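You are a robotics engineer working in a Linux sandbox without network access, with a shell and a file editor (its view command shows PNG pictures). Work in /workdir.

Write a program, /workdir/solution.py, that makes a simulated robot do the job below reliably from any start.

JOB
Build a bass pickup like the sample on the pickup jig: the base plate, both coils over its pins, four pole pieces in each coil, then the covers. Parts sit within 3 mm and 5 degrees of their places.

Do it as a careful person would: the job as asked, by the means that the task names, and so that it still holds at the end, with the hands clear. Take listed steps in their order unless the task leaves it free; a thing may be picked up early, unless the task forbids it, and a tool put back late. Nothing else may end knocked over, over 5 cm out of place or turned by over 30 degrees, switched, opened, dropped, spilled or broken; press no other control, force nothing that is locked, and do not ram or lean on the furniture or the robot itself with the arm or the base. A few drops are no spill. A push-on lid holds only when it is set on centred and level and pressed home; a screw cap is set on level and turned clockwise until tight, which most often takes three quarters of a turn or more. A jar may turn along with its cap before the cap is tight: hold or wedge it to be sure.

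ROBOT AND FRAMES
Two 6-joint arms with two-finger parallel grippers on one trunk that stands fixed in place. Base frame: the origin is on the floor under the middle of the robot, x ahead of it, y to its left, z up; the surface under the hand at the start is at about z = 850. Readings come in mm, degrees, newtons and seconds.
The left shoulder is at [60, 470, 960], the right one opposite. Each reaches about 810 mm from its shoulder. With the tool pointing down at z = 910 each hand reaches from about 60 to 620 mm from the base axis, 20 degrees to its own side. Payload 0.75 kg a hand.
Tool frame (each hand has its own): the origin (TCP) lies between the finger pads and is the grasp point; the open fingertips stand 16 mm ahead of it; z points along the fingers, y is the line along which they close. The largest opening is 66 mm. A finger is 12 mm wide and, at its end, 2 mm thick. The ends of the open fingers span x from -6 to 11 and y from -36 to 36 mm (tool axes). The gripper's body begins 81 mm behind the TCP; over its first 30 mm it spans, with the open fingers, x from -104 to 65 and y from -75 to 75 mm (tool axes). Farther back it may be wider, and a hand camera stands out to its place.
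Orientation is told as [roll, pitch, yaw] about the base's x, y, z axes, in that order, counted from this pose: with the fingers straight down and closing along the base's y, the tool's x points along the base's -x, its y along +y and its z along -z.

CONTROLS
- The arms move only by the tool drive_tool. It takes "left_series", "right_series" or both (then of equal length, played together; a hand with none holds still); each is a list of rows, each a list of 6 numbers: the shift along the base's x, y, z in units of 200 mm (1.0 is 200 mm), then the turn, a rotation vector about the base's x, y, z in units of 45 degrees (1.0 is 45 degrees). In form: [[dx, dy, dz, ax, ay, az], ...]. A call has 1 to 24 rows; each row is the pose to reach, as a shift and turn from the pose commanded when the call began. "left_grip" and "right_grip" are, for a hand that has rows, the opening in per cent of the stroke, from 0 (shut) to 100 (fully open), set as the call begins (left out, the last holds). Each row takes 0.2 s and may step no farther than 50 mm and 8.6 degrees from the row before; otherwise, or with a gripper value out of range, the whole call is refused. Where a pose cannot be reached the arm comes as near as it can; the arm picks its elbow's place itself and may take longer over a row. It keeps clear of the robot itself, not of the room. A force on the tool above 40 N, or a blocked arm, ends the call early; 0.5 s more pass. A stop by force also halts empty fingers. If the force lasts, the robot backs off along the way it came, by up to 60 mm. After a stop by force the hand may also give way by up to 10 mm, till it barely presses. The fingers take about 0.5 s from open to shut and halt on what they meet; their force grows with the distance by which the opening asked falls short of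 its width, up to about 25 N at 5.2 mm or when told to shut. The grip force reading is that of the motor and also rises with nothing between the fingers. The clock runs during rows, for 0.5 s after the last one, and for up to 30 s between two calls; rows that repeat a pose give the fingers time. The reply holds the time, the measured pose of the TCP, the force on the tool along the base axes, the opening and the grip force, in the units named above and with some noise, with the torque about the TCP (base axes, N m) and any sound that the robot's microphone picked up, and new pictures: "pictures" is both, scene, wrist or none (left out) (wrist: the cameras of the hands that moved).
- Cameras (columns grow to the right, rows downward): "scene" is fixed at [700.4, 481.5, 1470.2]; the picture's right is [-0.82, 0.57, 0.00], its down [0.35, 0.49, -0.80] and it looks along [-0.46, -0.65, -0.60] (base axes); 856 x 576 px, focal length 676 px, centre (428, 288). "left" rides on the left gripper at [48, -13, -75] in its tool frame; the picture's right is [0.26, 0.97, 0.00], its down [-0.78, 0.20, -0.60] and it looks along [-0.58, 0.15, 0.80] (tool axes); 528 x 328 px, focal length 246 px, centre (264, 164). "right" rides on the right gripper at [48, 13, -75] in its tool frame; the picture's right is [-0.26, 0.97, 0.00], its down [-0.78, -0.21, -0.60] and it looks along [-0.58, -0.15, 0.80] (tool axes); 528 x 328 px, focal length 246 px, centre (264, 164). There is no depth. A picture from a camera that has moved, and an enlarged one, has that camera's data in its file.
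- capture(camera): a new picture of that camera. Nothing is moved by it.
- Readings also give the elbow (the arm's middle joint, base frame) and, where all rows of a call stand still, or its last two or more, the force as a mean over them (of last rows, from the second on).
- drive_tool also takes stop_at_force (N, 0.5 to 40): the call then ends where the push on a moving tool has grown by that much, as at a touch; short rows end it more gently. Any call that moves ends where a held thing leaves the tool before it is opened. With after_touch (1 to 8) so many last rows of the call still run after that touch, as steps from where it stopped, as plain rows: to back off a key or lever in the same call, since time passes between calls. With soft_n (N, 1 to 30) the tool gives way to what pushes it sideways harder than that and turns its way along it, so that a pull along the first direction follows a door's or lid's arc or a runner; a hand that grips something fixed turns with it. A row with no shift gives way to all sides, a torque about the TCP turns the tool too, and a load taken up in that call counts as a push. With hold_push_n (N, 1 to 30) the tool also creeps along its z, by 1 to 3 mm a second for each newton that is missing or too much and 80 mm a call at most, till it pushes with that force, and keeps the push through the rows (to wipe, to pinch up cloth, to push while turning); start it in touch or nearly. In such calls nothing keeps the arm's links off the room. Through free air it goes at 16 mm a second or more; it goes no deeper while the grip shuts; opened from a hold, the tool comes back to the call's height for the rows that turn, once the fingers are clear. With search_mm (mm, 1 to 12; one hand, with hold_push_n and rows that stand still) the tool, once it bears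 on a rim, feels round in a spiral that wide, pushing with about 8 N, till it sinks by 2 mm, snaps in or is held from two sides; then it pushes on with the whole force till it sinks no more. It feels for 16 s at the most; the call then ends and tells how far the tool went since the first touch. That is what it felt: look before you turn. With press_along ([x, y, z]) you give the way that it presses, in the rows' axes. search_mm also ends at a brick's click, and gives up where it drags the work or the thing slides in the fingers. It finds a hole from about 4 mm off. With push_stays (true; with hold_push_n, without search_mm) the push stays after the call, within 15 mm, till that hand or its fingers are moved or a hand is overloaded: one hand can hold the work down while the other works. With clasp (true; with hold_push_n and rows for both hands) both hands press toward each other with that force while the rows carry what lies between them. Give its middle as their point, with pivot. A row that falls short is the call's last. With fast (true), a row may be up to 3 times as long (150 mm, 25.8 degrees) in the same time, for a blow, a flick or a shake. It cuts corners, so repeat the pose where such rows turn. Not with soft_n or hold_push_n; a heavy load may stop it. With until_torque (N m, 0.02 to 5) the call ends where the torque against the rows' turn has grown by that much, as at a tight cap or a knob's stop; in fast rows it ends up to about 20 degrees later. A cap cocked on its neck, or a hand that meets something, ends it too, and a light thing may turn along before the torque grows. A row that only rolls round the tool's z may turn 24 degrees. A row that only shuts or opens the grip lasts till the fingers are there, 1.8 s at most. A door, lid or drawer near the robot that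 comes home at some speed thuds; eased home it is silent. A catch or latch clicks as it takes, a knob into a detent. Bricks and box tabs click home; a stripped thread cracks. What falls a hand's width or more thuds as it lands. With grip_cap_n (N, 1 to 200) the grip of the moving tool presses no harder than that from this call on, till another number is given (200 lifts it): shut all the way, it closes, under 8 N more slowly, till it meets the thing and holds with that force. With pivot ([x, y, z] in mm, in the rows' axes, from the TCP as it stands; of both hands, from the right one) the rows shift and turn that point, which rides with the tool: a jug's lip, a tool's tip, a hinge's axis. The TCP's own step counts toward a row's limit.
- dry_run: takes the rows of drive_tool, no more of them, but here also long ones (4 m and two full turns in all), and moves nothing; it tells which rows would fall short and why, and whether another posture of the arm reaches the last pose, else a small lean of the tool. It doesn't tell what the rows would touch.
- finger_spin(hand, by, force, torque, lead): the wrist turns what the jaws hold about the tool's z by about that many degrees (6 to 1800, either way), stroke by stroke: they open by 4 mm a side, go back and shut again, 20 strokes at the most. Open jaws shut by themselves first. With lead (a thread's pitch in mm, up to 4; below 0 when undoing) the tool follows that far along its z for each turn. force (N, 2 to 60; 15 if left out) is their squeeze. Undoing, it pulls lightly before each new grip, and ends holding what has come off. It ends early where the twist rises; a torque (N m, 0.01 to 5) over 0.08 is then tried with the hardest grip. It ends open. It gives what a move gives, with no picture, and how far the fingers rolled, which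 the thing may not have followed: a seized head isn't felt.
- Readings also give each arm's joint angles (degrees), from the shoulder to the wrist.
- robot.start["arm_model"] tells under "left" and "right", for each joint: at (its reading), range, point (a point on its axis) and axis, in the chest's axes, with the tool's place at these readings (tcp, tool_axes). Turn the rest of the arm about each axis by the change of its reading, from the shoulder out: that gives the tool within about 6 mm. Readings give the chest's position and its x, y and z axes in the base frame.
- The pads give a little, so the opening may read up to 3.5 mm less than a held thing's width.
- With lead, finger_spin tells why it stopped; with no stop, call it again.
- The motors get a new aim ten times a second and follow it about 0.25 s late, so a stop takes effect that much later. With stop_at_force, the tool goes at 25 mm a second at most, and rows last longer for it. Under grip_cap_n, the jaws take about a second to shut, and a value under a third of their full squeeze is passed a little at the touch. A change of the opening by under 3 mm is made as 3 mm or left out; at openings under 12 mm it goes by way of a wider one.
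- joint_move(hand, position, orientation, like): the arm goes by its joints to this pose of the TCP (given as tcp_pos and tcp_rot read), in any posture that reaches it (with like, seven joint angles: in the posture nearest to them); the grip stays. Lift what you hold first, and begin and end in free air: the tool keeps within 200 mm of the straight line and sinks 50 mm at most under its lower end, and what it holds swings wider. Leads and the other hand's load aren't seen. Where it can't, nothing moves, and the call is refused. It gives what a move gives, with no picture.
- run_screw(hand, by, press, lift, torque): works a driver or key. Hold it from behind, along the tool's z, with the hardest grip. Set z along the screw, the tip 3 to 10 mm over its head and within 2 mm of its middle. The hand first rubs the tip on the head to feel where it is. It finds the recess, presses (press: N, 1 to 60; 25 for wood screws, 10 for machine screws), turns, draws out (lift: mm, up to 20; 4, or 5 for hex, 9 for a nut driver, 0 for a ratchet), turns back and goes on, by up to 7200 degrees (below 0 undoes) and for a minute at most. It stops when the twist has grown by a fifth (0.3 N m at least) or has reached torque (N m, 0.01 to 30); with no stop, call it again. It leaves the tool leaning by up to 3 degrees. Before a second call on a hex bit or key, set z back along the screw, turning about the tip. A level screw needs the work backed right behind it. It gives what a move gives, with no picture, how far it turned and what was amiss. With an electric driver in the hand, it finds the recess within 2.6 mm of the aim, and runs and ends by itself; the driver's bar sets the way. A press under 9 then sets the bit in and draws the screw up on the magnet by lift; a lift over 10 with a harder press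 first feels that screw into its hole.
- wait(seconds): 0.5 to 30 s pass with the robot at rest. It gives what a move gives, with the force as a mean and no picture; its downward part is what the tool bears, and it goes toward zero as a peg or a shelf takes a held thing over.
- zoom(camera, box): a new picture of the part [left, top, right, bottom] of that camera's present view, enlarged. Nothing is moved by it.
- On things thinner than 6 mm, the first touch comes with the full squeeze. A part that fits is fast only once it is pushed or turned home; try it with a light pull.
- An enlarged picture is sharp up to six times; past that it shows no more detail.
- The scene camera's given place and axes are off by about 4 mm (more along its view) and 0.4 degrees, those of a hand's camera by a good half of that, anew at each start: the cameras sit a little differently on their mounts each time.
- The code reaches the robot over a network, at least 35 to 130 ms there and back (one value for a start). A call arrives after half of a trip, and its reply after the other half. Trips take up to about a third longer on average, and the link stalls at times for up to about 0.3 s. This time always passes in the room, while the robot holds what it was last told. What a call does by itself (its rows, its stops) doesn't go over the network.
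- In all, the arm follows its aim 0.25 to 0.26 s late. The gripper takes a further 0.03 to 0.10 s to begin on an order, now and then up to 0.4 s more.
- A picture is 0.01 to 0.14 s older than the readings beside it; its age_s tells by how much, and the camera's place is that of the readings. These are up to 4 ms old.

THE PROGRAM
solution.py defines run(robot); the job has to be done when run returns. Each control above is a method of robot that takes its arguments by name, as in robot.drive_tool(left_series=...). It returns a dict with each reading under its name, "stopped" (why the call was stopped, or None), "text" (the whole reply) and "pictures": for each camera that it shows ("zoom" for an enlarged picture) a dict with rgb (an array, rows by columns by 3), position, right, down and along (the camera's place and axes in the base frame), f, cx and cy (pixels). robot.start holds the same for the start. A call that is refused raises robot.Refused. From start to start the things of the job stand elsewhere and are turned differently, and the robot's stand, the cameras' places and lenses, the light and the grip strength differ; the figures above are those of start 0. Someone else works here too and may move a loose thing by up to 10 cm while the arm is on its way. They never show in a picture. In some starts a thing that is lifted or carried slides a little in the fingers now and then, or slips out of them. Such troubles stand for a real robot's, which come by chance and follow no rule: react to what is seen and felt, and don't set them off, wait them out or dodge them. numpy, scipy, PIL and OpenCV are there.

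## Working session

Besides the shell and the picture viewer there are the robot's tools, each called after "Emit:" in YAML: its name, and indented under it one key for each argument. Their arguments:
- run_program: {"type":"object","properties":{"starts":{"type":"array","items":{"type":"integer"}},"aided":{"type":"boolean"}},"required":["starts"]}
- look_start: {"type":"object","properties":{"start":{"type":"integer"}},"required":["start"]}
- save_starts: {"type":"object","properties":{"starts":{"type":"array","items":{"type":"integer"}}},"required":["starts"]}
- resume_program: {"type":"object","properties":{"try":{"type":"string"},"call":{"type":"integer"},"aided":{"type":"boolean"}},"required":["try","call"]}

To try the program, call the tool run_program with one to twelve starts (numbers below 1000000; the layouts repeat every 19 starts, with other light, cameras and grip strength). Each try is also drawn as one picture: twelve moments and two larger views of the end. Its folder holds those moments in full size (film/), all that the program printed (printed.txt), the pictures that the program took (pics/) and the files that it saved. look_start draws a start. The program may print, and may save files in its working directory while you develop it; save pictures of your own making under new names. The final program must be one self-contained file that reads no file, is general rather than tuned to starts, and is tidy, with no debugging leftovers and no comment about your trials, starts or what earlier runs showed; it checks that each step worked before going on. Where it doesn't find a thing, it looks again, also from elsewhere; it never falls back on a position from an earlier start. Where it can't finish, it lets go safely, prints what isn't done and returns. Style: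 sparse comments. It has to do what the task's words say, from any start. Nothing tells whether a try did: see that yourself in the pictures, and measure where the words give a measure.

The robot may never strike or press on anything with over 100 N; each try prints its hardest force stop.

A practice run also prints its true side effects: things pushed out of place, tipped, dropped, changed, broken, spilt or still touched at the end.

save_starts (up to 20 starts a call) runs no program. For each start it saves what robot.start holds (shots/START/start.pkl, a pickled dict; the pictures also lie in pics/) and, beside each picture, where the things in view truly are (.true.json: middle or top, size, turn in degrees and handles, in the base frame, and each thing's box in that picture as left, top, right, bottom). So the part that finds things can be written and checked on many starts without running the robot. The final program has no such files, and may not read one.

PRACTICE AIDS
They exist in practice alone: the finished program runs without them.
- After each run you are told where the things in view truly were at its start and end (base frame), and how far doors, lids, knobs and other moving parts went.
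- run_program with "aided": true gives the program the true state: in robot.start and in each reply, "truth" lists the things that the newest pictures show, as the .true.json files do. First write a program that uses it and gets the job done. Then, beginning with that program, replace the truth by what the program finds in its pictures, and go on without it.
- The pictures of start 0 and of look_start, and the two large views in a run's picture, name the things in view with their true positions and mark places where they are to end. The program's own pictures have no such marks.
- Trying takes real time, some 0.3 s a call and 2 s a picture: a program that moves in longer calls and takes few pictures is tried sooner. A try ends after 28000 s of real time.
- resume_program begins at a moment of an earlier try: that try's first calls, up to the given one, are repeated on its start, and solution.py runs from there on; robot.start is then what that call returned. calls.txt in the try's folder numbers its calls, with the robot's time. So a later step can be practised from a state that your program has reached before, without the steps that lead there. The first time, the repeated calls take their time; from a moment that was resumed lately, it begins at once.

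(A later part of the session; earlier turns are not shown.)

```bash
cd /workdir; cat src/e_arm.py src/f_plan.py
```

```text
# ---------------------------------------------------------------- arms
# The hand's frame has the tool's axes and its origin midway between the fingertips.

DOWN = np.diag([-1.0, 1.0, -1.0])
TIP = pose(p=(2.9, 0, 16.2))
UPPER_ARM, FOREARM, HAND = np.array([59.55, 0, 300]), 300.0, 199.7
REACH = 593.0
STROKE = 66.0
CARRY = TABLE + 68
# How far the command has to lead each joint when it turns backward and forward, and more so under load.
LEAD = np.array([[-0.16, -0.13, -0.83, -0.15, -0.25, -0.16], [0.15, 0.23, 0.0, 0.15, 0.2, 0.16]]) * DEG
LEAD_BY_LOAD = np.array([[0, -1.6, 0, 0, 0, 0], [0, -0.53, 0, 0, 0, 0]]) * DEG


def finger_section(width, back):
    """Inner and outer corners of the finger on the +y side, so far behind its tip."""
    xs, ys = (-5 - 0.341 * back, 5 + 0.194 * back), (width / 2 + 0.09 * back, width / 2 + 1.6 + 0.442 * back)
    return np.array([(x, y, -back) for x in xs for y in ys])


def finger_edges(width):
    rows = []
    for side in SIDES:
        (rear, _, front, outer), (rear_up, _, _, outer_up) = (finger_section(width, b) * [1, side, 1] for b in (0, 25))
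        rows += [line(outer, outer_up, 20), line(front, rear, 10), line(rear, rear_up, 20)]
    return np.vstack(rows)


@functools.lru_cache
def hand_points(width):
    """Points on the fingers, and on the underside of the gripper's body."""
    sections = [finger_section(width, back) for back in (0, 3, 7, 12, 18, 25, 33, 42, 52)]
    fingers = [s[:2] + (s[2:] - s[:2]) * k for s in sections for k in np.linspace(0, 1, 4)]
    body = list(itertools.product(np.linspace(-107, 62, 9), np.linspace(-75, 75, 11), [-97]))
    return np.vstack([f * [1, side, 1] for f in fingers for side in SIDES]), np.array(body)


class Arm:
    def __init__(self, robot, world, side):
        self.robot, self.world, self.side = robot, world, side
        start = robot.start
        self.shoulder = np.add(start['chest position'], start['arm_model'][side]['point'][1])
        self.eye = inv(TIP) @ inv(self.tool_reading(start)) @ camera_of(start['pictures'][side])
        self.knows_fingers = self.calibrated = False
        # Joint offsets, sag under weight, the hand's mounting, and what changes from place to place.
        self.errors = np.zeros(21)
        self.wander = spread(0.35, 0.35, 0.35, 0.15, 0.15, 0.15)
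        cov = np.diag(np.square(np.r_[[1.8 * DEG] * 6, [0.6 * DEG] * 3, [0.7] * 3, [0.25 * DEG] * 3, [0] * 6]))
        cov[15:, 15:] = self.wander
        world.add(self, cov)
        self.learned = np.zeros_like(LEAD)
        # The held thing, and the hand's pose in its frame: when it was taken, and as last seen.
        self.held, self.taken, self.grasp = None, None, None
        self.push = 0.0
        self.q = self.joints(self.tool_reading(start))
        self.width = start[side + '_grip_width']

    def tool_reading(self, reply):
        R = Rotation.from_euler('xyz', reply[self.side + '_tcp_rot'], degrees=True).as_matrix()
        return pose(R @ DOWN, reply[self.side + '_tcp_pos'])

    def chain(self, q):
        """The tool's pose, and a point and the direction of each joint's axis."""
        frames = list(itertools.accumulate(
            (turn(np.eye(3)[axis] * angle) for axis, angle in zip((2, 1, 1, 2, 1, 2), q)), np.matmul))
        elbow = self.shoulder + frames[1] @ UPPER_ARM
        wrist = elbow + frames[2][:, 2] * FOREARM
        axes = np.array([R[:, axis] for R, axis in zip(frames, (2, 1, 1, 2, 1, 2))])
        return pose(frames[5], wrist + frames[5][:, 2] * HAND), np.array([self.shoulder] * 2 + [elbow] + [wrist] * 3), axes

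    def joints(self, tool):
        w = tool[:3, 3] - tool[:3, 2] * HAND - self.shoulder
        upper, span, bend = norm(UPPER_ARM), norm(w), np.arctan2(UPPER_ARM[0], UPPER_ARM[2])
        heading = np.arctan2(w[1], w[0])
        lift = np.arccos(np.clip((upper ** 2 + span ** 2 - FOREARM ** 2) / (2 * upper * span), -1, 1))
        shoulder = np.arctan2(norm(w[:2]), w[2]) - lift - bend
        elbow = np.arccos(np.clip((span ** 2 - upper ** 2 - FOREARM ** 2) / (2 * upper * FOREARM), -1, 1)) + bend
        R = (turn(UP * heading) @ turn([0, shoulder + elbow, 0])).T @ tool[:3, :3]
        return np.array([heading, shoulder, elbow, np.arctan2(R[1, 2], R[0, 2]),
                         np.arccos(np.clip(R[2, 2], -1, 1)), np.arctan2(R[2, 1], -R[2, 0])])

    def loads(self, q):
        """Rough weight moments on shoulder, elbow and wrist, as a map from sag terms to joints."""
        tool, points, axes = self.chain(q)
        hand = (points[3] + tool[:3, 3]) / 2
        moments = np.zeros((6, 3))
        for k, (joint, centre) in enumerate(((1, (points[2] + points[3] + hand) / 3), (2, hand), (4, hand))):
            moments[joint, k] = np.cross(centre - points[joint], -UP) @ axes[joint] / (350 if k < 2 else 200)
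        return moments

    def mounting(self):
        return TIP @ twist(self.errors[9:15] + self.errors[15:])

    @property
    def hand(self):
        return self.chain(self.q + self.errors[:6] + self.loads(self.q) @ self.errors[6:9])[0] @ self.mounting()

    def camera(self):
        loads = self.loads(self.q)
        tool, points, axes = self.chain(self.q + self.errors[:6] + loads @ self.errors[6:9])
        hand, swings = tool @ self.mounting(), np.hstack([np.cross(points, axes), axes]).T
        return hand @ self.eye, np.hstack([swings, swings @ loads, adjoint(hand), adjoint(hand)])

    def nudge(self, step):
        self.errors += step

    def wrist(self, hand):
        return hand[:3, 3] - hand[:3, :3] @ (TIP[:3, 3] + UP * HAND) - self.shoulder

    def solve(self, hand):
        """The joint readings at which the hand truly has this pose."""
        q = self.joints(hand @ inv(self.mounting()))
        return q - self.errors[:6] - self.loads(q) @ self.errors[6:9]

    def reaches(self, hand):
        if not 200 < norm(self.wrist(hand)) < REACH:
            return False
        q = self.joints(hand @ inv(TIP)) / DEG
        return -95 < q[1] < 65 and q[2] < 165 and abs(q[3]) < 100 and 15 < q[4] < 120 and abs(q[5]) < 165

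    def drawn_in(self, hand):
        w = self.wrist(hand)
        excess = norm(w[:2]) - np.sqrt(max((REACH + 2) ** 2 - w[2] ** 2, 0))
        return pose(p=np.r_[unit(w[:2]) * -max(excess, 0), 0]) @ hand

    def read(self, reply):
        q = self.joints(self.tool_reading(reply))
        change = untwist(inv(self.chain(self.q)[0]) @ self.chain(q)[0])
        kept = 0.985 * np.exp(-norm(change[:3]) / 150 - norm(change[3:]))
        self.q, self.width, self.push = q, reply[self.side + '_grip_width'], reply[self.side + '_force'][2]
        states, P = self.slot[15:], self.world.P
        self.errors[15:] *= kept
        P[states] *= kept
        P[:, states] *= kept
        P[np.ix_(states, states)] += (1 - kept ** 2) * self.wander
        return reply

    def move(self, hand, free=True):
        """One move, with each joint led by as much as its friction holds it back."""
        before, goal = self.q, self.solve(hand)
        way = np.clip((goal - before) / (0.05 * DEG), -1, 1)
        lead = LEAD + LEAD_BY_LOAD * self.loads(goal)[1, 0] + self.learned
        command = goal + lead.mean(0) + way * (lead[1] - lead[0]) / 2
        tool = self.chain(command)[0]
        like = np.insert(command / DEG * ([-1, 1, 1, -1, 1, -1] if self.side == 'left' else 1), 2, 0)
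        try:
            self.read(self.robot.joint_move(
                hand=self.side, position=tool[:3, 3].tolist(), like=like.tolist(),
                orientation=Rotation.from_matrix(tool[:3, :3] @ DOWN).as_euler('xyz', degrees=True).tolist()))
        except self.robot.Refused as refusal:
            raise Mishap(f'the {self.side} arm cannot go there: {refusal}') from None
        asked, made = np.abs(goal - before), (self.q - before) * np.sign(way)
        for j in np.flatnonzero((asked > 0.04 * DEG) & (asked < 12 * DEG) & free):
            stuck, slid = made[j] < asked[j] / 3, made[j] > 0.3 * DEG
            gain = (0.5 if stuck else 0.4 if slid else 0.2) * (1 if j < 3 else 0.4)
            self.learned[int(way[j] > 0), j] += gain * np.clip(goal[j] - self.q[j], -0.4 * DEG, 0.4 * DEG)
        self.learned = np.clip(self.learned, -0.8 * DEG, 0.8 * DEG)

    def offset(self, hand):
        """Sideways and upward distance from a pose, of the fingertips or the underside of what they hold."""
        points = apply(inv(self.grasp), self.held.shape.corners[::2] * 0.8) if self.held else np.zeros((1, 3))
        miss = apply(self.hand, points) - apply(hand, points)
        return norm(miss[:, :2], axis=1).max(), miss[:, 2].mean()

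    def settle(self, hand, within=0.5, tries=3):
        for _ in range(tries):
            aside, above = self.offset(hand)
            if aside < within and abs(above) < 2.5 * within:
                break
            self.move(hand)

    def lower(self, hand):
        """A short move down; tells whether it got there without being held up."""
        self.move(hand, free=False)
        above = self.offset(hand)[1]
        return above < 1.3 or (above < 2.5 and self.push < 4)

    def rise(self, dz):
        """Straight up; the first move only takes up the play in the joints."""
        hand = self.hand
        for height in [0.6] + [12.0] * (dz > 20) + [dz]:
            self.move(self.drawn_in(raised(hand, height)), free=height > 12)

    def lowest(self, hand):
        points = np.vstack(hand_points(round(self.width)))
        if self.held:
            points = np.vstack([points, apply(inv(self.grasp), self.held.shape.corners)])
        return apply(hand, points)[:, 2].min()

    def travel(self, hand):
        """Up to a safe height, across to above the pose, and down to it."""
        if norm(hand[:2, 3] - self.hand[:2, 3]) > 15 or norm(untwist(inv(hand) @ self.hand)[3:]) > 12 * DEG:
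            if self.lowest(self.hand) < CARRY - 8:
                self.move(self.drawn_in(raised(self.hand, CARRY - self.lowest(self.hand))))
            above = self.drawn_in(raised(hand, max(0, CARRY - self.lowest(hand))))
            self.cross(above, min(self.lowest(above), self.lowest(self.hand)) - 6)
            if self.lowest(hand) >= CARRY:
                return
        self.move(self.drawn_in(hand))

    def cross(self, hand, floor, depth=0):
        halfway = self.chain((self.joints(self.hand @ inv(TIP)) + self.joints(hand @ inv(TIP))) / 2)[0] @ TIP
        if self.lowest(halfway) < floor and depth < 2:
            self.cross(self.drawn_in(raised(halfway, floor + 8 - self.lowest(halfway))), floor, depth + 1)
            self.cross(hand, floor, depth + 1)
        else:
            self.move(hand)

    def park(self, swing=0.0):
        hand = flat(*self.shoulder, swing * np.sign(self.shoulder[1])) @ pose(DOWN, (190, 0, 110))
        if norm(hand[:3, 3] - self.hand[:3, 3]) > 40:
            self.travel(hand)

    def grip(self, width):
        orders = {self.side + '_series': [[0.0] * 6], self.side + '_grip': float(np.clip(100 * width / STROKE, 0, 100))}
        self.read(self.robot.drive_tool(**orders))
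        return self.width

    def look(self, points=None, margin=0.0):
        """A picture from the hand's camera, enlarged to the given points with a margin in mm."""
        self.read(self.robot.wait(seconds=0.5))
        shot = self.robot.start['pictures'][self.side]
        whole = Picture.of(shot, self)
        zoom = 1.0
        if points is not None:
            X = apply(inv(self.camera()[0]), points)
            uv, pad = whole.pixels(X), margin * whole.f / np.median(X[:, 2])
            low, high = np.maximum(uv.min(0) - pad, 0), np.minimum(uv.max(0) + pad, whole.size)
            zoom = min(5.0, *(whole.size / np.maximum(high - low, 1)))
        if zoom < 1.25:
            picture = Picture.of(self.robot.capture(camera=self.side)['pictures'][self.side], self)
        else:
            size = whole.size / zoom
            corner = np.clip((low + high - size) / 2, 0, whole.size - size)
            box = [int(v) for v in (*corner, *(corner + size))]
            picture = Picture.of(self.robot.zoom(camera=self.side, box=box)['pictures']['zoom'], self)
        if self.knows_fingers:
            picture.mask = self.finger_mask(picture)
        return picture

    def finger_mask(self, picture):
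        mask = np.zeros(picture.mask.shape, np.uint8)
        wedge = np.vstack([finger_section(self.width, back) for back in (0, 62)])
        root = np.array(list(itertools.product((-26, 17), (self.width / 2 + 6, self.width / 2 + 36), (-40, -66))))
        for side, solid in itertools.product(SIDES, (wedge, root)):
            fill_outline(mask, picture.pixels(apply(inv(self.eye), solid * [1, side, 1])))
        return cv2.dilate(mask, np.ones((2 * int(2 + picture.f / 500) + 1,) * 2, np.uint8)) > 0

    def find_fingers(self):
        """Measures where the camera sits on the hand, from the outline of the open fingers."""
        edges = finger_edges(self.grip(STROKE))
        picture = self.look(apply(self.hand, edges[:, :3]), 4)
        fit = locate(picture, inv(self.eye), spread(2.5, 2.5, 2.5, 0.25, 0.25, 0.25), lambda M: edges, 0.6)
        if fit.quality > 0.45:
            self.eye, self.knows_fingers = inv(fit.M), True
        return self.knows_fingers


# ---------------------------------------------------------------- planning

# Width between the pads, and where the fingertips may go in the thing's frame, best first.
GRIPS = {'plate': (34.0, [(28, -17, -3.0), (40, -17, -3.0), (28, -17, 0.3)]),
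         'coil': (24.0, [(0, 0, 5.0), (0, 0, 9.0)]),
         'cover': (30.0, [(0, 0, 6.5), (0, 0, 11.0)]),
         'pole': (8.0, [(0, 0, 8.5), (0, 0, 12.0), (0, 0, 15.0)])}
# How far a part goes over or into what takes it.
ENTRY = {'plate': 8.5, 'coil': 6.0, 'cover': 14.0, 'pole': 14.0}
HALF_TURN = [np.eye(4), flat(0, 0, 0, np.pi)]
ALL_ROUND = [flat(0, 0, 0, yaw) for yaw in np.arange(0, 2 * np.pi, np.pi / 12)]
UPSIDE_DOWN = pose(turn([np.pi, 0, 0]), 19 * UP)


def is_lying(T):
    return abs(T[2, 2]) < 0.7


def grasps(kind, source, target):
    """Poses of the hand in the thing's frame, each with its cost, cheapest first."""
    if is_lying(target):
        return [(pose(turn([0, lean * DEG, 0]) @ DOWN, (-2.0 * np.sign(lean), 0, 9.5)), abs(abs(lean) - 90) / 6)
                for lean in (90, -90, 78, -78, 102, -102)]
    found = []
    leans = (-40, 50, 40, -50) if is_lying(source) else (0, -6, 6, -12, 12, -18, 18, -24, 24, -30, 30)
    for (rank, point), lean in itertools.product(enumerate(GRIPS[kind][1]), leans):
        R = turn([0, lean * DEG, 0]) @ DOWN
        shift = np.array([10, 0, 5]) * abs(R[0, 2]) * (kind == 'plate')
        for flip in HALF_TURN[:1 + (kind == 'plate')]:
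            found.append((pose(p=point + shift) @ flip @ pose(R), min(abs(lean), 30) / 6 + 1.2 * rank))
    return sorted(found, key=lambda grasp: grasp[1])


def twins(kind, T):
    """The poses that are the same as T for a thing of this kind."""
    if kind != 'pole':
        return [T @ S for S in HALF_TURN]
    ends = [T, T @ UPSIDE_DOWN]
    if is_lying(T):
        level = unit(np.cross(UP, T[:3, 2]))
        return [pose(np.stack([np.cross(s * level, E[:3, 2]), s * level, E[:3, 2]], 1), E[:3, 3]) for E in ends for s in SIDES]
    return [ends[int(T[2, 2] < 0)] @ S for S in ALL_ROUND]


def outside(hull, X):
    return (X[:, :2] @ hull.equations[:, :2].T + hull.equations[:, 2]).max(1)


class Goal:
    """Where a part has to go: on a parent thing, or on a free spot of the table."""

    def __init__(self, kind, local, parent=None):
        self.kind, self.local, self.parent = kind, local, parent
        self.entry = ENTRY[kind] if parent else 0.0
        self.part = None

    @property
    def T(self):
        return self.parent.T @ self.local if self.parent else self.local

    def options(self):
        return [self.T @ S for S in HALF_TURN] if self.parent else twins(self.kind, self.T)

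    def drop(self, grasp):
        """How far above its place a part is let go, as the fingers cannot follow it into a bore."""
        if self.kind != 'pole':
            return 0.0
        return max(0.0, self.entry + 2 - apply(grasp, finger_section(8, 0))[:, 2].min()) * bool(self.parent)

    def miss(self, thing):
        """How far the top of a part is beside and above where it belongs."""
        top = thing.shape.corners[1::2] * ([0, 0, 1] if self.kind == 'pole' else 1)
        miss = min((apply(thing.T, top) - apply(T, top) for T in self.options()), key=norm)
        return norm(miss[:, :2], axis=1).max(), max(miss[:, 2], key=abs)

    def holds(self, thing):
        aside, above = self.miss(thing)
        return aside < 2.5 and abs(above) < 2.2


class Planner:
    def __init__(self, world, arms):
        self.world, self.arms = world, arms
        self.outlines = np.zeros((0, 2))
        self.bench = self.charted = self.roughness = None

    def chart(self, picture=None):
        """Only the table between the things found is taken as known, and as free where it looks bare."""
        self.outlines = np.vstack([self.outlines] + [t.corners[:, :2] for t in self.world.things])
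        self.bench = ConvexHull(self.outlines)
        self.charted = ConvexHull(np.vstack([self.outlines] + [arm.shoulder[:2] for arm in self.arms]))
        if picture:
            uv = picture.pixels(apply(inv(picture.source.T), ground_grid(BENCH, TABLE, 2)))
            edges = cv2.morphologyEx(sample(picture.soft(1.5), uv), cv2.MORPH_GRADIENT, np.ones((3, 3))).max(2)
            self.roughness = cv2.dilate(np.where(picture.shows(uv), np.minimum(edges, 60), 40), np.ones((15, 15)))

    def strain(self, arm, hand, width, thing):
        """The cost of having the hand at a pose; infinite if it cannot be there."""
        if not (arm.reaches(hand) and arm.reaches(raised(hand, 30))):
            return np.inf
        fingers, body = (apply(hand, points) for points in hand_points(width))
        points = np.vstack([fingers, body - 6 * UP])
        points = points[points[:, 2] < TABLE + 65]
        if points[:, 2].min(initial=np.inf) < TABLE - 0.6 or outside(self.charted, points).max(initial=0) > 45:
            return np.inf
        if self.world.clearance(points, [thing]) < 0.8:
            return np.inf
        tightness = max(0.0, 12 / (self.world.clearance(points + 5 * UP, [thing]) + 0.5) - 1.8)
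        return tightness + 0.1 * abs(arm.joints(hand)[5]) + 3 * abs(hand[2, 1]) + max(0, norm(arm.wrist(hand)) - 570) / 15

    def stance(self, arm, thing, options, grasp, width):
        """The cost and index of the best of the equal poses of a thing."""
        return min((self.strain(arm, T @ grasp, width, thing), k) for k, T in enumerate(options))

    def aim(self, arm, thing, goal, grasp):
        options = [raised(T, goal.drop(grasp)) for T in goal.options()]
        return self.stance(arm, thing, options, grasp, GRIPS[thing.kind][0] + 6)

    def plan(self, arm, thing, goal, T):
        """Cost, grasp, pose meant and opening for the best way to take the thing from T to the goal."""
        best, sources = (np.inf, None, None, None), twins(thing.kind, T)
        if max(norm((place[:3, 3] - arm.shoulder)[:2]) for place in (T, goal.T)) > 780:
            return best
        for grasp, cost in grasps(thing.kind, T, goal.T):
            cost *= 1.0 if goal.parent else 0.4
            for play, penalty in (12, 0), (6, 1.5):
                if cost + penalty < best[0]:
                    strain, k = self.stance(arm, thing, sources, grasp, GRIPS[thing.kind][0] + play)
                    if cost + penalty + strain < best[0]:
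                        total = cost + penalty + strain + self.aim(arm, thing, goal, grasp)[0]
                        if total < best[0]:
                            best = total, grasp, sources[k], GRIPS[thing.kind][0] + play
        return best

    def free_spots(self, thing, arms, count):
        """Places on the table with room for the thing, best first for the given arms."""
        jig, (length, width, _) = self.world.of_kind('jig')[0], thing.shape.size
        grid, roughness = ground_grid(BENCH, TABLE + 2, 8).reshape(-1, 3), self.roughness[::4, ::4].ravel()
        others = [t for t in self.world.things if t is not thing]
        gap = np.min([[t.distance(X) for t in others] + [8 - outside(self.bench, X)]
                      for X in (grid + k * (length - width) * jig.T[:3, 0] for k in (-0.5, 0, 0.5))], axis=(0, 1))
        room = 0.7 * width + 10
        cost = 150 / np.maximum(gap - room + 8, 1) + norm(grid - jig.middle, axis=1) / 80 + roughness / 15
        for arm in arms:
            cost += np.maximum(0, norm((grid - arm.shoulder)[:, :2], axis=1) - 540) / 10
        spots = [raised(rest.T, REST_HEIGHT) for rest in self.world.of_kind('rest') if thing.kind == 'plate']
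        for k in np.argsort(cost):
            if len(spots) < count and gap[k] > room and all(norm(grid[k] - T[:3, 3]) > 50 for T in spots):
                spots.append(flat(*grid[k, :2], TABLE, yaw_of(jig.T)))
        return [Goal(thing.kind, T) for T in spots]

    def route(self, thing, goal):
        """Cost, arm and goal of the next move: straight to the goal, or to a spot where it can be taken better."""
        best = np.inf, None, None
        for arm in self.arms if thing.upright or thing.kind != 'pole' else []:
            best = min(best, (self.plan(arm, thing, goal, thing.T)[0], arm, goal), key=lambda route: route[0])
        for first, second in itertools.product(self.arms, repeat=2) if best[0] > 5 else []:
            for spot in self.free_spots(thing, (first, second), 4):
                cost = 3 + self.plan(second, thing, goal, spot.T)[0] if best[0] > 6 else np.inf
                if cost < best[0]:
                    best = min(best, (cost + self.plan(first, thing, spot, thing.T)[0], first, spot), key=lambda route: route[0])
        return self.turn_over(thing) if np.isinf(best[0]) and thing.kind == 'pole' and is_lying(thing.T) else best

    def turn_over(self, thing):
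        """A route that lays a lying pole piece where and how it can be stood up."""
        for first, second in itertools.product(self.arms, repeat=2):
            for spot, stance in itertools.product(self.free_spots(thing, (first, second), 4), LYING[::2]):
                laid = Goal('pole', pose(p=spot.T[:3, 3] - TABLE * UP) @ stance)
                cost = 10 + self.plan(first, thing, laid, thing.T)[0]
                if np.isfinite(cost) and self.plan(second, thing, spot, laid.T)[0] < 6:
                    return cost, first, laid
        return np.inf, None, None
```

```bash
cd /workdir; cat src/g_job.py; cat src/z_dbg.py
```

```text
# ---------------------------------------------------------------- the job

# How a thing may sit in the fingers, about the fingertips: after a plain pick, and after a knock.
HELD = spread(0.15, 0.1, 2.5, 0.2, 0.2, 0.2)
KNOCKED = spread(0.6, 0, 0, 2.5, 6, 0)
MOVED = spread(6, 6, 0, 0, 0, 8)
UNSEATED = spread(1, 1, 3, 3, 3, 1)
JOSTLED = spread(0.3, 0.3, 0, 0, 0, 0.2)
SHIFTS = [(0, 0), (0, 0), (0.9, 0), (-0.9, 0), (0, 0.9), (0, -0.9)]


class Job:
    def __init__(self, robot):
        self.world = World()
        self.scene = Scene(robot, self.world)
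        self.arms = [Arm(robot, self.world, side) for side in ('right', 'left')]
        self.planner = Planner(self.world, self.arms)
        self.goals = []
        self.false_spots = []
        self.lost_at = None

    # ------------------------------------------------------------ looking

    def make_way(self, arm):
        for other in self.arms:
            if other is not arm:
                other.park()

    def survey(self, swing=0.0):
        for arm in self.arms:
            arm.park(swing)
        return self.scene.panorama(BENCH)

    def view(self, arm, point, turned, distance):
        """Brings the camera to where the point shows beyond the open fingertips, if the arm gets there."""
        outward = unit(np.r_[(point - arm.shoulder)[:2], 0])
        ahead = arm.eye[:3, 3] + distance * unit([-0.33, -0.1 * np.sign(arm.eye[1, 3]), 1])
        for lean in range(0, 50, 5):
            R = turn(np.cross(outward, UP) * lean * DEG) @ turn(UP * (np.arctan2(outward[1], outward[0]) + turned * DEG)) @ DOWN
            hand = pose(R, point - R @ ahead)
            hand = raised(hand, max(0, TABLE + 80 - arm.lowest(hand)))
            if arm.reaches(hand):
                self.make_way(arm)
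                arm.travel(hand)
                if arm.width < STROKE - 2:
                    arm.grip(STROKE)
                return arm.knows_fingers or arm.find_fingers()
        return False

    def nearest_arms(self, point):
        return sorted(self.arms, key=lambda arm: norm(point - arm.shoulder))

    def landmarks(self, picture, skip=()):
        """Learns from the larger things in the picture; tells which were seen."""
        order = [t for kind in COUNTS for t in self.world.of_kind(kind) if kind not in ('pole', 'sample', 'rest')]
        return [t for t in order if t not in skip and norm(t.T[:3, 3] - picture.source.hand[:3, 3]) < 190
                and self.world.see(picture, t)]

    def calibrate(self, arm):
        """Looks at a large thing from three sides, which tells the errors of the arm's joints."""
        seen = 0
        for landmark in [t for kind in ('jig', 'holder', 'plate') for t in self.world.of_kind(kind)]:
            for turned, distance, shift in (0, 190, 0), (-80, 175, 30), (80, 175, -30), (20, 215, 50), (-30, 180, -50):
                point = apply(landmark.T, [shift, 0, 12])
                if seen < 3 and norm((landmark.middle - arm.shoulder)[:2]) < 720 and self.view(arm, point, turned, distance):
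                    picture = arm.look()
                    if self.world.see(picture, landmark, spread(3, 3, 0, 0, 0, 1)):
                        self.landmarks(picture, [landmark])
                        detect(self.world, picture, 'sample', square(landmark.middle, 260))
                        seen += 1
        arm.calibrated = seen > 0

    def examine(self, kind, point, reach):
        """Looks for missing things around a point with a hand's camera; returns the doubtful places."""
        for arm in self.nearest_arms(point) if self.world.lacks(kind) else []:
            if self.view(arm, point, 0, 160 + reach):
                area = square(point, reach + SHAPES[kind].size[0] / 2)
                picture = arm.look(np.array(list(itertools.product(area[:2], area[2:], [TABLE + 10]))), 8)
                self.landmarks(picture)
                return detect(self.world, picture, kind, area, askew=True)
        return []

    def search(self, kind):
        """Looks for missing things where one was lost, in the fixed camera, and then all over the bench."""
        world, tried = self.world, []
        near = np.r_[(np.mean([t.middle for t in world.things] or [[400, 0, 0]], axis=0)
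                      if self.lost_at is None else self.lost_at)[:2], TABLE + 10]

        def follow(hints):
            for point in hints:
                if all(norm(point - other) > 20 for other in tried):
                    tried.append(point)
                    self.examine(kind, point, 25)

        def on_bench(points, margin):
            bench = self.planner.bench
            return [p for p in points if bench is None or outside(bench, p[None])[0] < margin]

        if self.lost_at is not None:
            follow(self.examine(kind, near, 50)[:1])
        for swing in 0, 50 * DEG:
            if world.lacks(kind):
                picture = self.survey(swing)
                follow(on_bench(detect(world, picture, kind, avoid=self.false_spots), 110)[:4])
                if kind == 'pole':
                    follow(on_bench(detect(world, picture, kind, askew=True, least=np.inf), 110)[:6])
        sweep = on_bench(ground_grid(BENCH, TABLE + 10, 90).reshape(-1, 3), 70)
        for point in sorted(sweep, key=lambda p: norm(p - near)):
            follow(self.examine(kind, point, 55)[:1])
        self.lost_at = None

    def lose(self, thing, point, why):
        self.world.remove(thing)
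        self.lost_at = point
        return Mishap(f'the {thing.kind} {why}')

    def in_hand(self, arm, picture, knocked):
        """Measures how the thing sits in the fingers, and masks it in the picture."""
        thing, M = arm.held, inv(arm.eye) @ inv(arm.taken)
        plain, askew = (locate(picture, M, rebased(S, pose(p=arm.taken[:3, 3])), lambda at: self.world.outline(thing, None, at), 0.5)
                        for S in (HELD, HELD + KNOCKED))
        fit = askew if askew.quality > plain.quality + (0.04 if knocked else 0.15) else plain
        if fit.quality > 0.2:
            arm.grasp = inv(arm.eye @ fit.M)
        mask, M = picture.mask.astype(np.uint8), inv(arm.eye) @ inv(arm.grasp)
        for low, high in zip(thing.shape.low, thing.shape.high):
            fill_outline(mask, picture.pixels(apply(M, list(itertools.product(*zip(low - 0.4, high + 0.4))))))
        return picture.masked(mask)

    def sight(self, arm, goal, knocked=False):
        """One picture of the held part and of what it goes on."""
        self.check_hold(arm)
        points = apply(arm.hand @ inv(arm.grasp), arm.held.shape.corners)
        picture = arm.look(np.vstack([points, goal.parent.corners]), 6) if goal.parent else arm.look(points, 20)
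        return self.landmarks(self.in_hand(arm, picture, knocked))

    # ------------------------------------------------------------ handling

    def check_hold(self, arm):
        thing = arm.held
        if abs(arm.width - GRIPS[thing.kind][0] + 1) > 3:
            arm.held = None
            raise self.lose(thing, arm.hand[:3, 3], 'is not in the fingers')

    def claim(self, thing):
        """Counts a part as placed if it sits in an open goal."""
        for goal in self.goals:
            if goal.part is None and goal.kind == thing.kind and not thing.placed and goal.holds(thing):
                goal.part, thing.placed = thing, True
        return thing.placed

    def pick(self, arm, thing, goal):
        """Tells whether the thing was taken; it is not if it has to be planned anew or is in its place."""
        _, grasp, source, opening = self.planner.plan(arm, thing, goal, thing.T)
        local, before = inv(thing.T) @ source, thing.corners
        depth = thing.corners[:, 2].max() - (source @ grasp)[2, 3]
        self.make_way(arm)
        for height, margin in (36, 22), (9, 7):
            arm.travel(raised(thing.T @ local @ grasp, depth + height))
            if abs(arm.width - opening) > 2:
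                arm.grip(opening)
            if not self.world.see(arm.look(thing.corners, margin), thing, thing.own(MOVED)):
                self.false_spots.append(thing.middle)
                raise self.lose(thing, thing.middle, 'is not where it was')
            if self.claim(thing):
                return False
            if norm(thing.corners - before, axis=1).max() > 3 and np.isinf(
                    self.planner.strain(arm, thing.T @ local @ grasp, opening, thing)):
                return False
        hand = thing.T @ local @ grasp
        arm.settle(raised(hand, depth + 2), 0.7, 2)
        if not arm.lower(hand) and not arm.lower(hand):
            raise Mishap(f'something is in the way of the {thing.kind}')
        arm.settle(hand, 0.6, 2)
        arm.grip(0)
        thing.T = thing.T @ local
        arm.held, arm.taken = thing, inv(thing.T) @ arm.hand
        arm.taken[1, 3] = grasp[1, 3]
        arm.grasp = arm.taken
        self.world.remove(thing)
        self.check_hold(arm)
        arm.rise(26)
        self.check_hold(arm)
        return True

    def jostle(self):
        for goal in self.goals:
            if goal.part and goal.kind != 'pole':
                self.world.loosen(goal.part, JOSTLED)

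    def insert(self, arm, goal, hand_at):
        """Lines the part up and tries it lightly, a little to each side in turn, till it goes in."""
        for attempt, shift in enumerate(SHIFTS):
            arm.move(hand_at(goal.entry + 7, shift))
            arm.settle(hand_at(goal.entry + 3, shift), 0.5, 2)
            self.sight(arm, goal, knocked=attempt == 1)
            arm.settle(hand_at(goal.entry + 2.5, shift), 0.4, 4)
            end = goal.drop(arm.grasp) - 0.4
            home = arm.lower(hand_at(max(goal.entry - 3, end), shift)) and arm.lower(hand_at(end, shift))
            self.jostle()
            if home or arm.width < 3:
                return
            arm.rise(hand_at(goal.entry + 9)[2, 3] - arm.hand[2, 3])
        raise Mishap(f'the {goal.kind} does not go home')

    def confirm(self, arm, thing, goal):
        """Looks at a part that was let go, from a second side if need be."""
        slack = thing.own(UNSEATED if goal.parent else MOVED / 4)
        for again in False, True:
            if not again or self.view(arm, thing.middle, 60, 170):
                picture = arm.look(np.vstack([thing.corners, (goal.parent or thing).corners]), 10)
                self.landmarks(picture, [thing])
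                if self.world.see(picture, thing, slack):
                    return self.claim(thing)
        raise self.lose(thing, thing.middle, 'is not where it was put')

    def press(self, arm, thing, hand):
        """Pushes down, with the fingertips, a part that has stopped short of its place."""
        arm.travel(raised(hand, 25))
        arm.grip(0 if thing.kind == 'pole' else 16)
        arm.settle(raised(hand, 14), 0.6, 3)
        arm.lower(raised(hand, -1))
        arm.rise(24)
        arm.grip(GRIPS[thing.kind][0] + 12)
        self.world.loosen(thing, UNSEATED)

    def place(self, arm, goal):
        thing = arm.held
        local = inv(goal.T) @ goal.options()[self.planner.aim(arm, thing, goal, arm.grasp)[1]]

        def hand_at(height, shift=(0, 0)):
            return raised(goal.T @ flat(*shift, 0) @ local @ arm.grasp, height)

        arm.travel(hand_at(goal.entry + 16))
        seen = self.sight(arm, goal)
        if goal.parent is None:
            arm.settle(hand_at(4), 1.0, 2)
            arm.lower(hand_at(-1.2))
        elif seen:
            self.insert(arm, goal, hand_at)
        else:
            raise Mishap(f'the place for the {goal.kind} is not to be seen')
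        arm.move(raised(arm.hand, -0.2), free=False)
        arm.grip(GRIPS[goal.kind][0] + 7)
        arm.held, thing.T = None, goal.T @ local
        self.world.add(thing, thing.own(RESTING + (JOSTLED * 2 if goal.parent else MOVED / 16)))
        arm.rise(24)
        if not self.confirm(arm, thing, goal) and goal.parent:
            aside, above = goal.miss(thing)
            if aside < 2 and above < goal.entry - 1:
                self.press(arm, thing, goal.T @ local @ pose(arm.grasp[:3, :3], thing.shape.size[2] * UP))
                self.confirm(arm, thing, goal)
            if not thing.placed:
                raise Mishap(f'the {goal.kind} does not sit in its place')

    def let_go(self, arm):
        """Sets down what the hand holds, on a free spot or where it came from, and lifts the hand clear."""
        thing = arm.held
        if thing:
            spots = self.planner.free_spots(thing, [arm], 3) + [Goal(thing.kind, thing.T)]
            usable = (spot for spot in spots if np.isfinite(self.planner.aim(arm, thing, spot, arm.grasp)[0]))
            self.place(arm, next(usable, spots[-1]))
        elif arm.lowest(arm.hand) < CARRY - 30:
            arm.grip(max(arm.width + 6, 14))
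            arm.rise(30)

    def advance(self, goal):
        """One move of a loose part toward the goal."""
        def loose():
            return [t for t in self.world.of_kind(goal.kind) if not t.placed]

        if self.lost_at is not None or not loose():
            self.search(goal.kind)
            self.planner.chart()
        best = np.inf, None, None, None
        for thing in sorted(loose(), key=lambda t: (t.failures, norm(t.middle - goal.T[:3, 3]))):
            if best[0] > 9:
                best = min(best, (*self.planner.route(thing, goal), thing), key=lambda route: route[0])
        _, arm, stop, thing = best
        if thing is None:
            raise Mishap(f'no {goal.kind} is within reach')
        try:
            if self.pick(arm, thing, stop):
                self.place(arm, stop)
        except Mishap:
            thing.failures += 1
            raise

    def fill(self, goals):
        """Works till each goal holds a part, and returns the parts."""
        self.goals += [goal for goal in goals if goal not in self.goals]
        mishaps = 0
        for _ in range(4 * len(goals) + 12):
            goal = next((goal for goal in goals if goal.part is None), None)
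            if goal is None:
                return [goal.part for goal in goals]
            try:
                self.advance(goal)
            except Mishap as mishap:
                mishaps += 1
                if mishaps > 5 + len(goals):
                    raise
                print('Trying again:', mishap)
                self.clear_hands()
        raise Mishap(f'a {goals[0].kind} does not get to its place')

    def clear_hands(self):
        for arm, _ in itertools.product(self.arms, range(2)):
            try:
                self.let_go(arm)
            except Mishap as mishap:
                print('While letting go:', mishap)

    def prepare(self):
        world, picture = self.world, self.survey()
        for kind in 'jig', 'sample', 'holder', 'plate', 'rest':
            detect(world, picture, kind, least=0.36 if kind == 'sample' else 0.42)
        self.search('jig')
        if world.lacks('jig'):
            raise Mishap('the jig is not to be found')
        for arm in reversed(self.arms):
            self.calibrate(arm)
        self.arms[:] = [arm for arm in self.arms if arm.calibrated]
        for kind in 'cover', 'coil', 'pole':
            detect(world, picture, kind, least=0.36 if kind == 'pole' else 0.42)
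        self.planner.chart(picture)
        for kind in 'holder', 'plate', 'cover', 'coil', 'pole':
            self.search(kind)
        self.planner.chart()

    def review(self, goals):
        """A last look, after which parts that are seen out of place count as loose again."""
        jig = self.world.of_kind('jig')[0]
        for arm in self.nearest_arms(jig.middle):
            if self.view(arm, jig.middle, 0, 200):
                picture = arm.look(jig.corners, 10)
                self.world.see(picture, jig)
                for goal in goals:
                    if self.world.see(picture, goal.part, UNSEATED) and not goal.holds(goal.part):
                        goal.part.placed, goal.part = False, None
                return

    def build(self):
        self.prepare()
        plate, = self.fill([Goal('plate', flat(0, 0, 20), self.world.of_kind('jig')[0])])
        coils = self.fill([Goal('coil', flat(30 * s, -17 * s, 3), plate) for s in SIDES])
        self.fill([Goal('pole', flat(x, 0, 0), coil) for coil in coils for x in BORES])
        covers = [Goal('cover', np.eye(4), coil) for coil in coils]
        self.fill(covers)
        self.review(covers)
        self.fill(covers)

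    def finish(self):
        self.clear_hands()
        for arm in self.arms:
            try:
                arm.park()
            except Mishap as mishap:
                print('While parking:', mishap)
        for kind in GRIPS:
            missing = COUNTS[kind] - sum(goal.kind == kind and goal.part is not None for goal in self.goals)
            if missing:
                print(f'Not done: {missing} of {COUNTS[kind]} {kind} parts are not in place.')


def run(robot):
    job = Job(robot)
    try:
        job.build()
    except Mishap as mishap:
        print('Stopped:', mishap)
    job.finish()


# ======== development logging (not part of the final program)
import pickle, time, traceback
np.set_printoptions(precision=2, suppress=True, linewidth=220)
_plain_run = run
_S = dict(n=0, t=0.0, log=[], lines=[], pic=None, truth=None, fits=[], sight=[])
def P(*a):
    _S['lines'].append('[%d %.0fs] ' % (_S['n'], _S['t']) + ' '.join(str(x) for x in a))
class _Spy:
    def __init__(s, robot):
        s._r = robot; s.start = robot.start; s.Refused = robot.Refused
        _S['log'].append(('start', {}, s._strip(robot.start)))
    def _strip(s, r):
        d = {k: v for k, v in r.items() if k not in ('pictures', 'text')}
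        d['cams'] = {k: {a: b for a, b in v.items() if a != 'rgb'} for k, v in (r.get('pictures') or {}).items()}
        return d
    def __getattr__(s, name):
        def call(**kw):
            try: r = getattr(s._r, name)(**kw)
            except s.Refused as e:
                _S['log'].append((name, kw, dict(refused=str(e)))); P('REFUSED', name, kw, e); raise
            _S['n'] += 1; _S['t'] = r.get('t', _S['t']) or _S['t']
            _S['log'].append((name, kw, s._strip(r)))
            if r.get('stopped'): P('STOPPED', name, r['stopped'])
            for l in r.get('text', '').split('\n'):
                if 'sound' in l.lower() or 'heard' in l.lower(): P('SOUND', l)
            if r.get('truth'): _S['truth'] = r['truth']
            return r
        return call
def _wrap(cls, name, before=None, after=None):
    f = getattr(cls, name) if isinstance(cls, type) else cls[name]
    def g(*a, **k):
        if before: before(*a, **k)
        r = f(*a, **k)
        if after: after(r, *a, **k)
        return r
    if isinstance(cls, type): setattr(cls, name, g)
    else: cls[name] = g
def _fmt(T): return '%s yaw %.1f tilt %.1f' % (T[:3, 3].round(1), yaw_of(T) / DEG, np.arccos(min(1, abs(T[2, 2]))) / DEG)
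def _flush():
    if _S['pic'] is not None and _S.get('draw', True): cv2.imwrite('v%04d.jpg' % _S['pic'][0], _S['pic'][1], [1, 88])
    _S['pic'] = None
def _newpic(p, *a, **k):
    _flush(); im = p.rgb[:, :, ::-1].copy(); k = 2 if im.shape[1] < 1000 else 1
    edge = cv2.morphologyEx(p.mask.astype(np.uint8), cv2.MORPH_GRADIENT, np.ones((2, 2), np.uint8)) > 0; im[edge] = (255, 128, 0)
    _S['pic'] = [_S['n'], cv2.resize(im, None, fx=k, fy=k, interpolation=cv2.INTER_CUBIC), p, k]
def _overlay(fit, picture, prior, S, outline, step):
    _S['fit'] = fit; _S['fits'] = _S['fits'][-3:] + [fit]
    if _S['pic'] is None or picture.f != _S['pic'][2].f or fit.H is None: return
    n, im, p, k = _S['pic']
    if k == 1 and fit.quality < 0.3: return
    _, uv, _ = p.project(fit.M, outline(fit.M))
    for u in uv[picture.shows(uv)]:
        cv2.circle(im, tuple(int(v) for v in ((u + .5) * k - .5) * 16), 20, (0, 255, 0) if fit.quality > 0.3 else (0, 0, 255), -1, cv2.LINE_AA, 4)
_wrap(Arm, 'look', after=_newpic); _wrap(Scene, 'panorama', after=_newpic); _wrap(globals(), 'locate', after=_overlay)
def _matched(fit, w, picture, thing, slack=0.0):
    if fit.seen:
        c, M, J = w.predict(picture.source, thing); x = untwist(inv(M) @ fit.M)
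        P('   match', thing.kind + ('+' if np.any(slack) else ''), 'q %.2f n %d chi %.0f' % (fit.quality, fit.seen, fit.surprise), x[:3].round(1), (x[3:] / DEG).round(1))
_wrap(World, 'match', after=_matched)
_wrap(Arm, 'find_fingers', after=lambda r, a: P('fingers', a.side, r, 'q %.2f' % _S['fit'].quality, a.eye[:3, 3]))
def _force(a): return _S['log'][-1][2].get(a.side + '_force')
_wrap(Arm, 'move', after=lambda r, a, h, free=True: P('      move', a.side[0], h[:3, 3].round(1), 'miss', (a.hand - h)[:3, 3].round(1), 'off %.1f' % a.offset(h)[0], 'F', _force(a), 'w', a.width))
_wrap(Arm, 'lower', after=lambda r, a, h: r or P('    BLOCKED', np.round(a.offset(h), 1), a.push))
_wrap(Arm, 'grip', after=lambda r, a, w: P('    grip', a.side[0], w, '->', r))
def _errs(a): e = a.errors; return '%s off %s sag %s mount %s %s lead %s' % (a.side, e[:6] / DEG, e[6:9] / DEG, e[9:12], e[12:15] / DEG, (a.learned / DEG).ravel())
_wrap(Job, 'calibrate', after=lambda r, j, a: P('calibrated', a.calibrated, _errs(a)))
_wrap(Job, 'prepare', after=lambda r, j: [P('known', t.kind, _fmt(t.T)) for t in j.world.things])
_wrap(Planner, 'route', after=lambda r, j, t, g: P('ROUTE', t.kind, _fmt(t.T), 'cost %.1f' % r[0], *([r[1].side, 'goal' if r[2] is g else 'spot', _fmt(r[2].T)] if r[1] else [])))
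_wrap(Job, 'pick', after=lambda r, j, a, t, g: P('picked', _fmt(a.grasp)) if r else P('NOT PICKED'))
def _held(r, j, a, p, k):
    f = _S['fits'][-2:]; o = [untwist(a.taken @ a.eye @ x.M @ pose(p=a.taken[:3, 3]) ) for x in f]
    P('   in hand q %.2f %.2f n %d' % (f[0].quality, f[1].quality, f[0].seen), 'change', (a.grasp - a.taken)[:3, 3].round(1), (untwist(a.grasp @ inv(a.taken))[3:] / DEG).round(1), 'wide', (-o[1][3:] / DEG).round(1))
_wrap(Job, 'in_hand', after=_held)
_wrap(Job, 'confirm', after=lambda r, j, a, t, g: P('PLACED' if r else 'SET DOWN' if not g.parent else 'NOT SEATED', t.kind, np.round(g.miss(t), 2)))
_wrap(Job, 'press', before=lambda *a: P('PRESS'))
_wrap(Job, 'search', before=lambda j, k: j.world.lacks(k) and P('SEARCH', k, j.lost_at))
_wrap(Job, 'examine', before=lambda j, k, p, r: j.world.lacks(k) and P('EXAMINE', k, p.round(), r))
_wrap(Job, 'review', after=lambda r, j, gs: P('REVIEW', [g.part and np.round(g.miss(g.part), 1) for g in j.goals]))
_wrap(Sighting, '__init__', after=lambda r, s, *a: _S['sight'].append(s))
def _detected(r, w, p, k, *a, **kw):
    S = sorted(_S['sight'], key=lambda s: -s.merit); _S['sight'] = []
    if S: P('  detect', k, ' '.join('%s(%d,%d,%d t%d)%.2f' % ('*' * (s.thing in w.things), *(s.thing.middle - [0, 0, 850]), np.arccos(min(1, abs(s.thing.T[2, 2]))) / DEG, s.merit) for s in S[:len(w.of_kind(k)) * (p.source.__class__ is Scene) + 4]), 'hints', len(r))
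_wrap(globals(), 'detect', after=_detected)
_wrap(Job, '__init__', after=lambda r, j, *a: _S.update(job=j))
_wrap(Mishap, '__init__', before=lambda m, *a: P('MISHAP', *a))
def run(robot):
    t0 = time.process_time()
    try: _plain_run(_Spy(robot))
    except Exception: P(traceback.format_exc()); print(traceback.format_exc()[-600:])
    for a in _S['job'].arms: P('end', _errs(a))
    P('cpu %.0f' % (time.process_time() - t0)); _flush()
    open('trace.txt', 'w').write('\n'.join(_S['lines']) + '\n'); pickle.dump(_S['log'], open('log.pkl', 'wb'))
```

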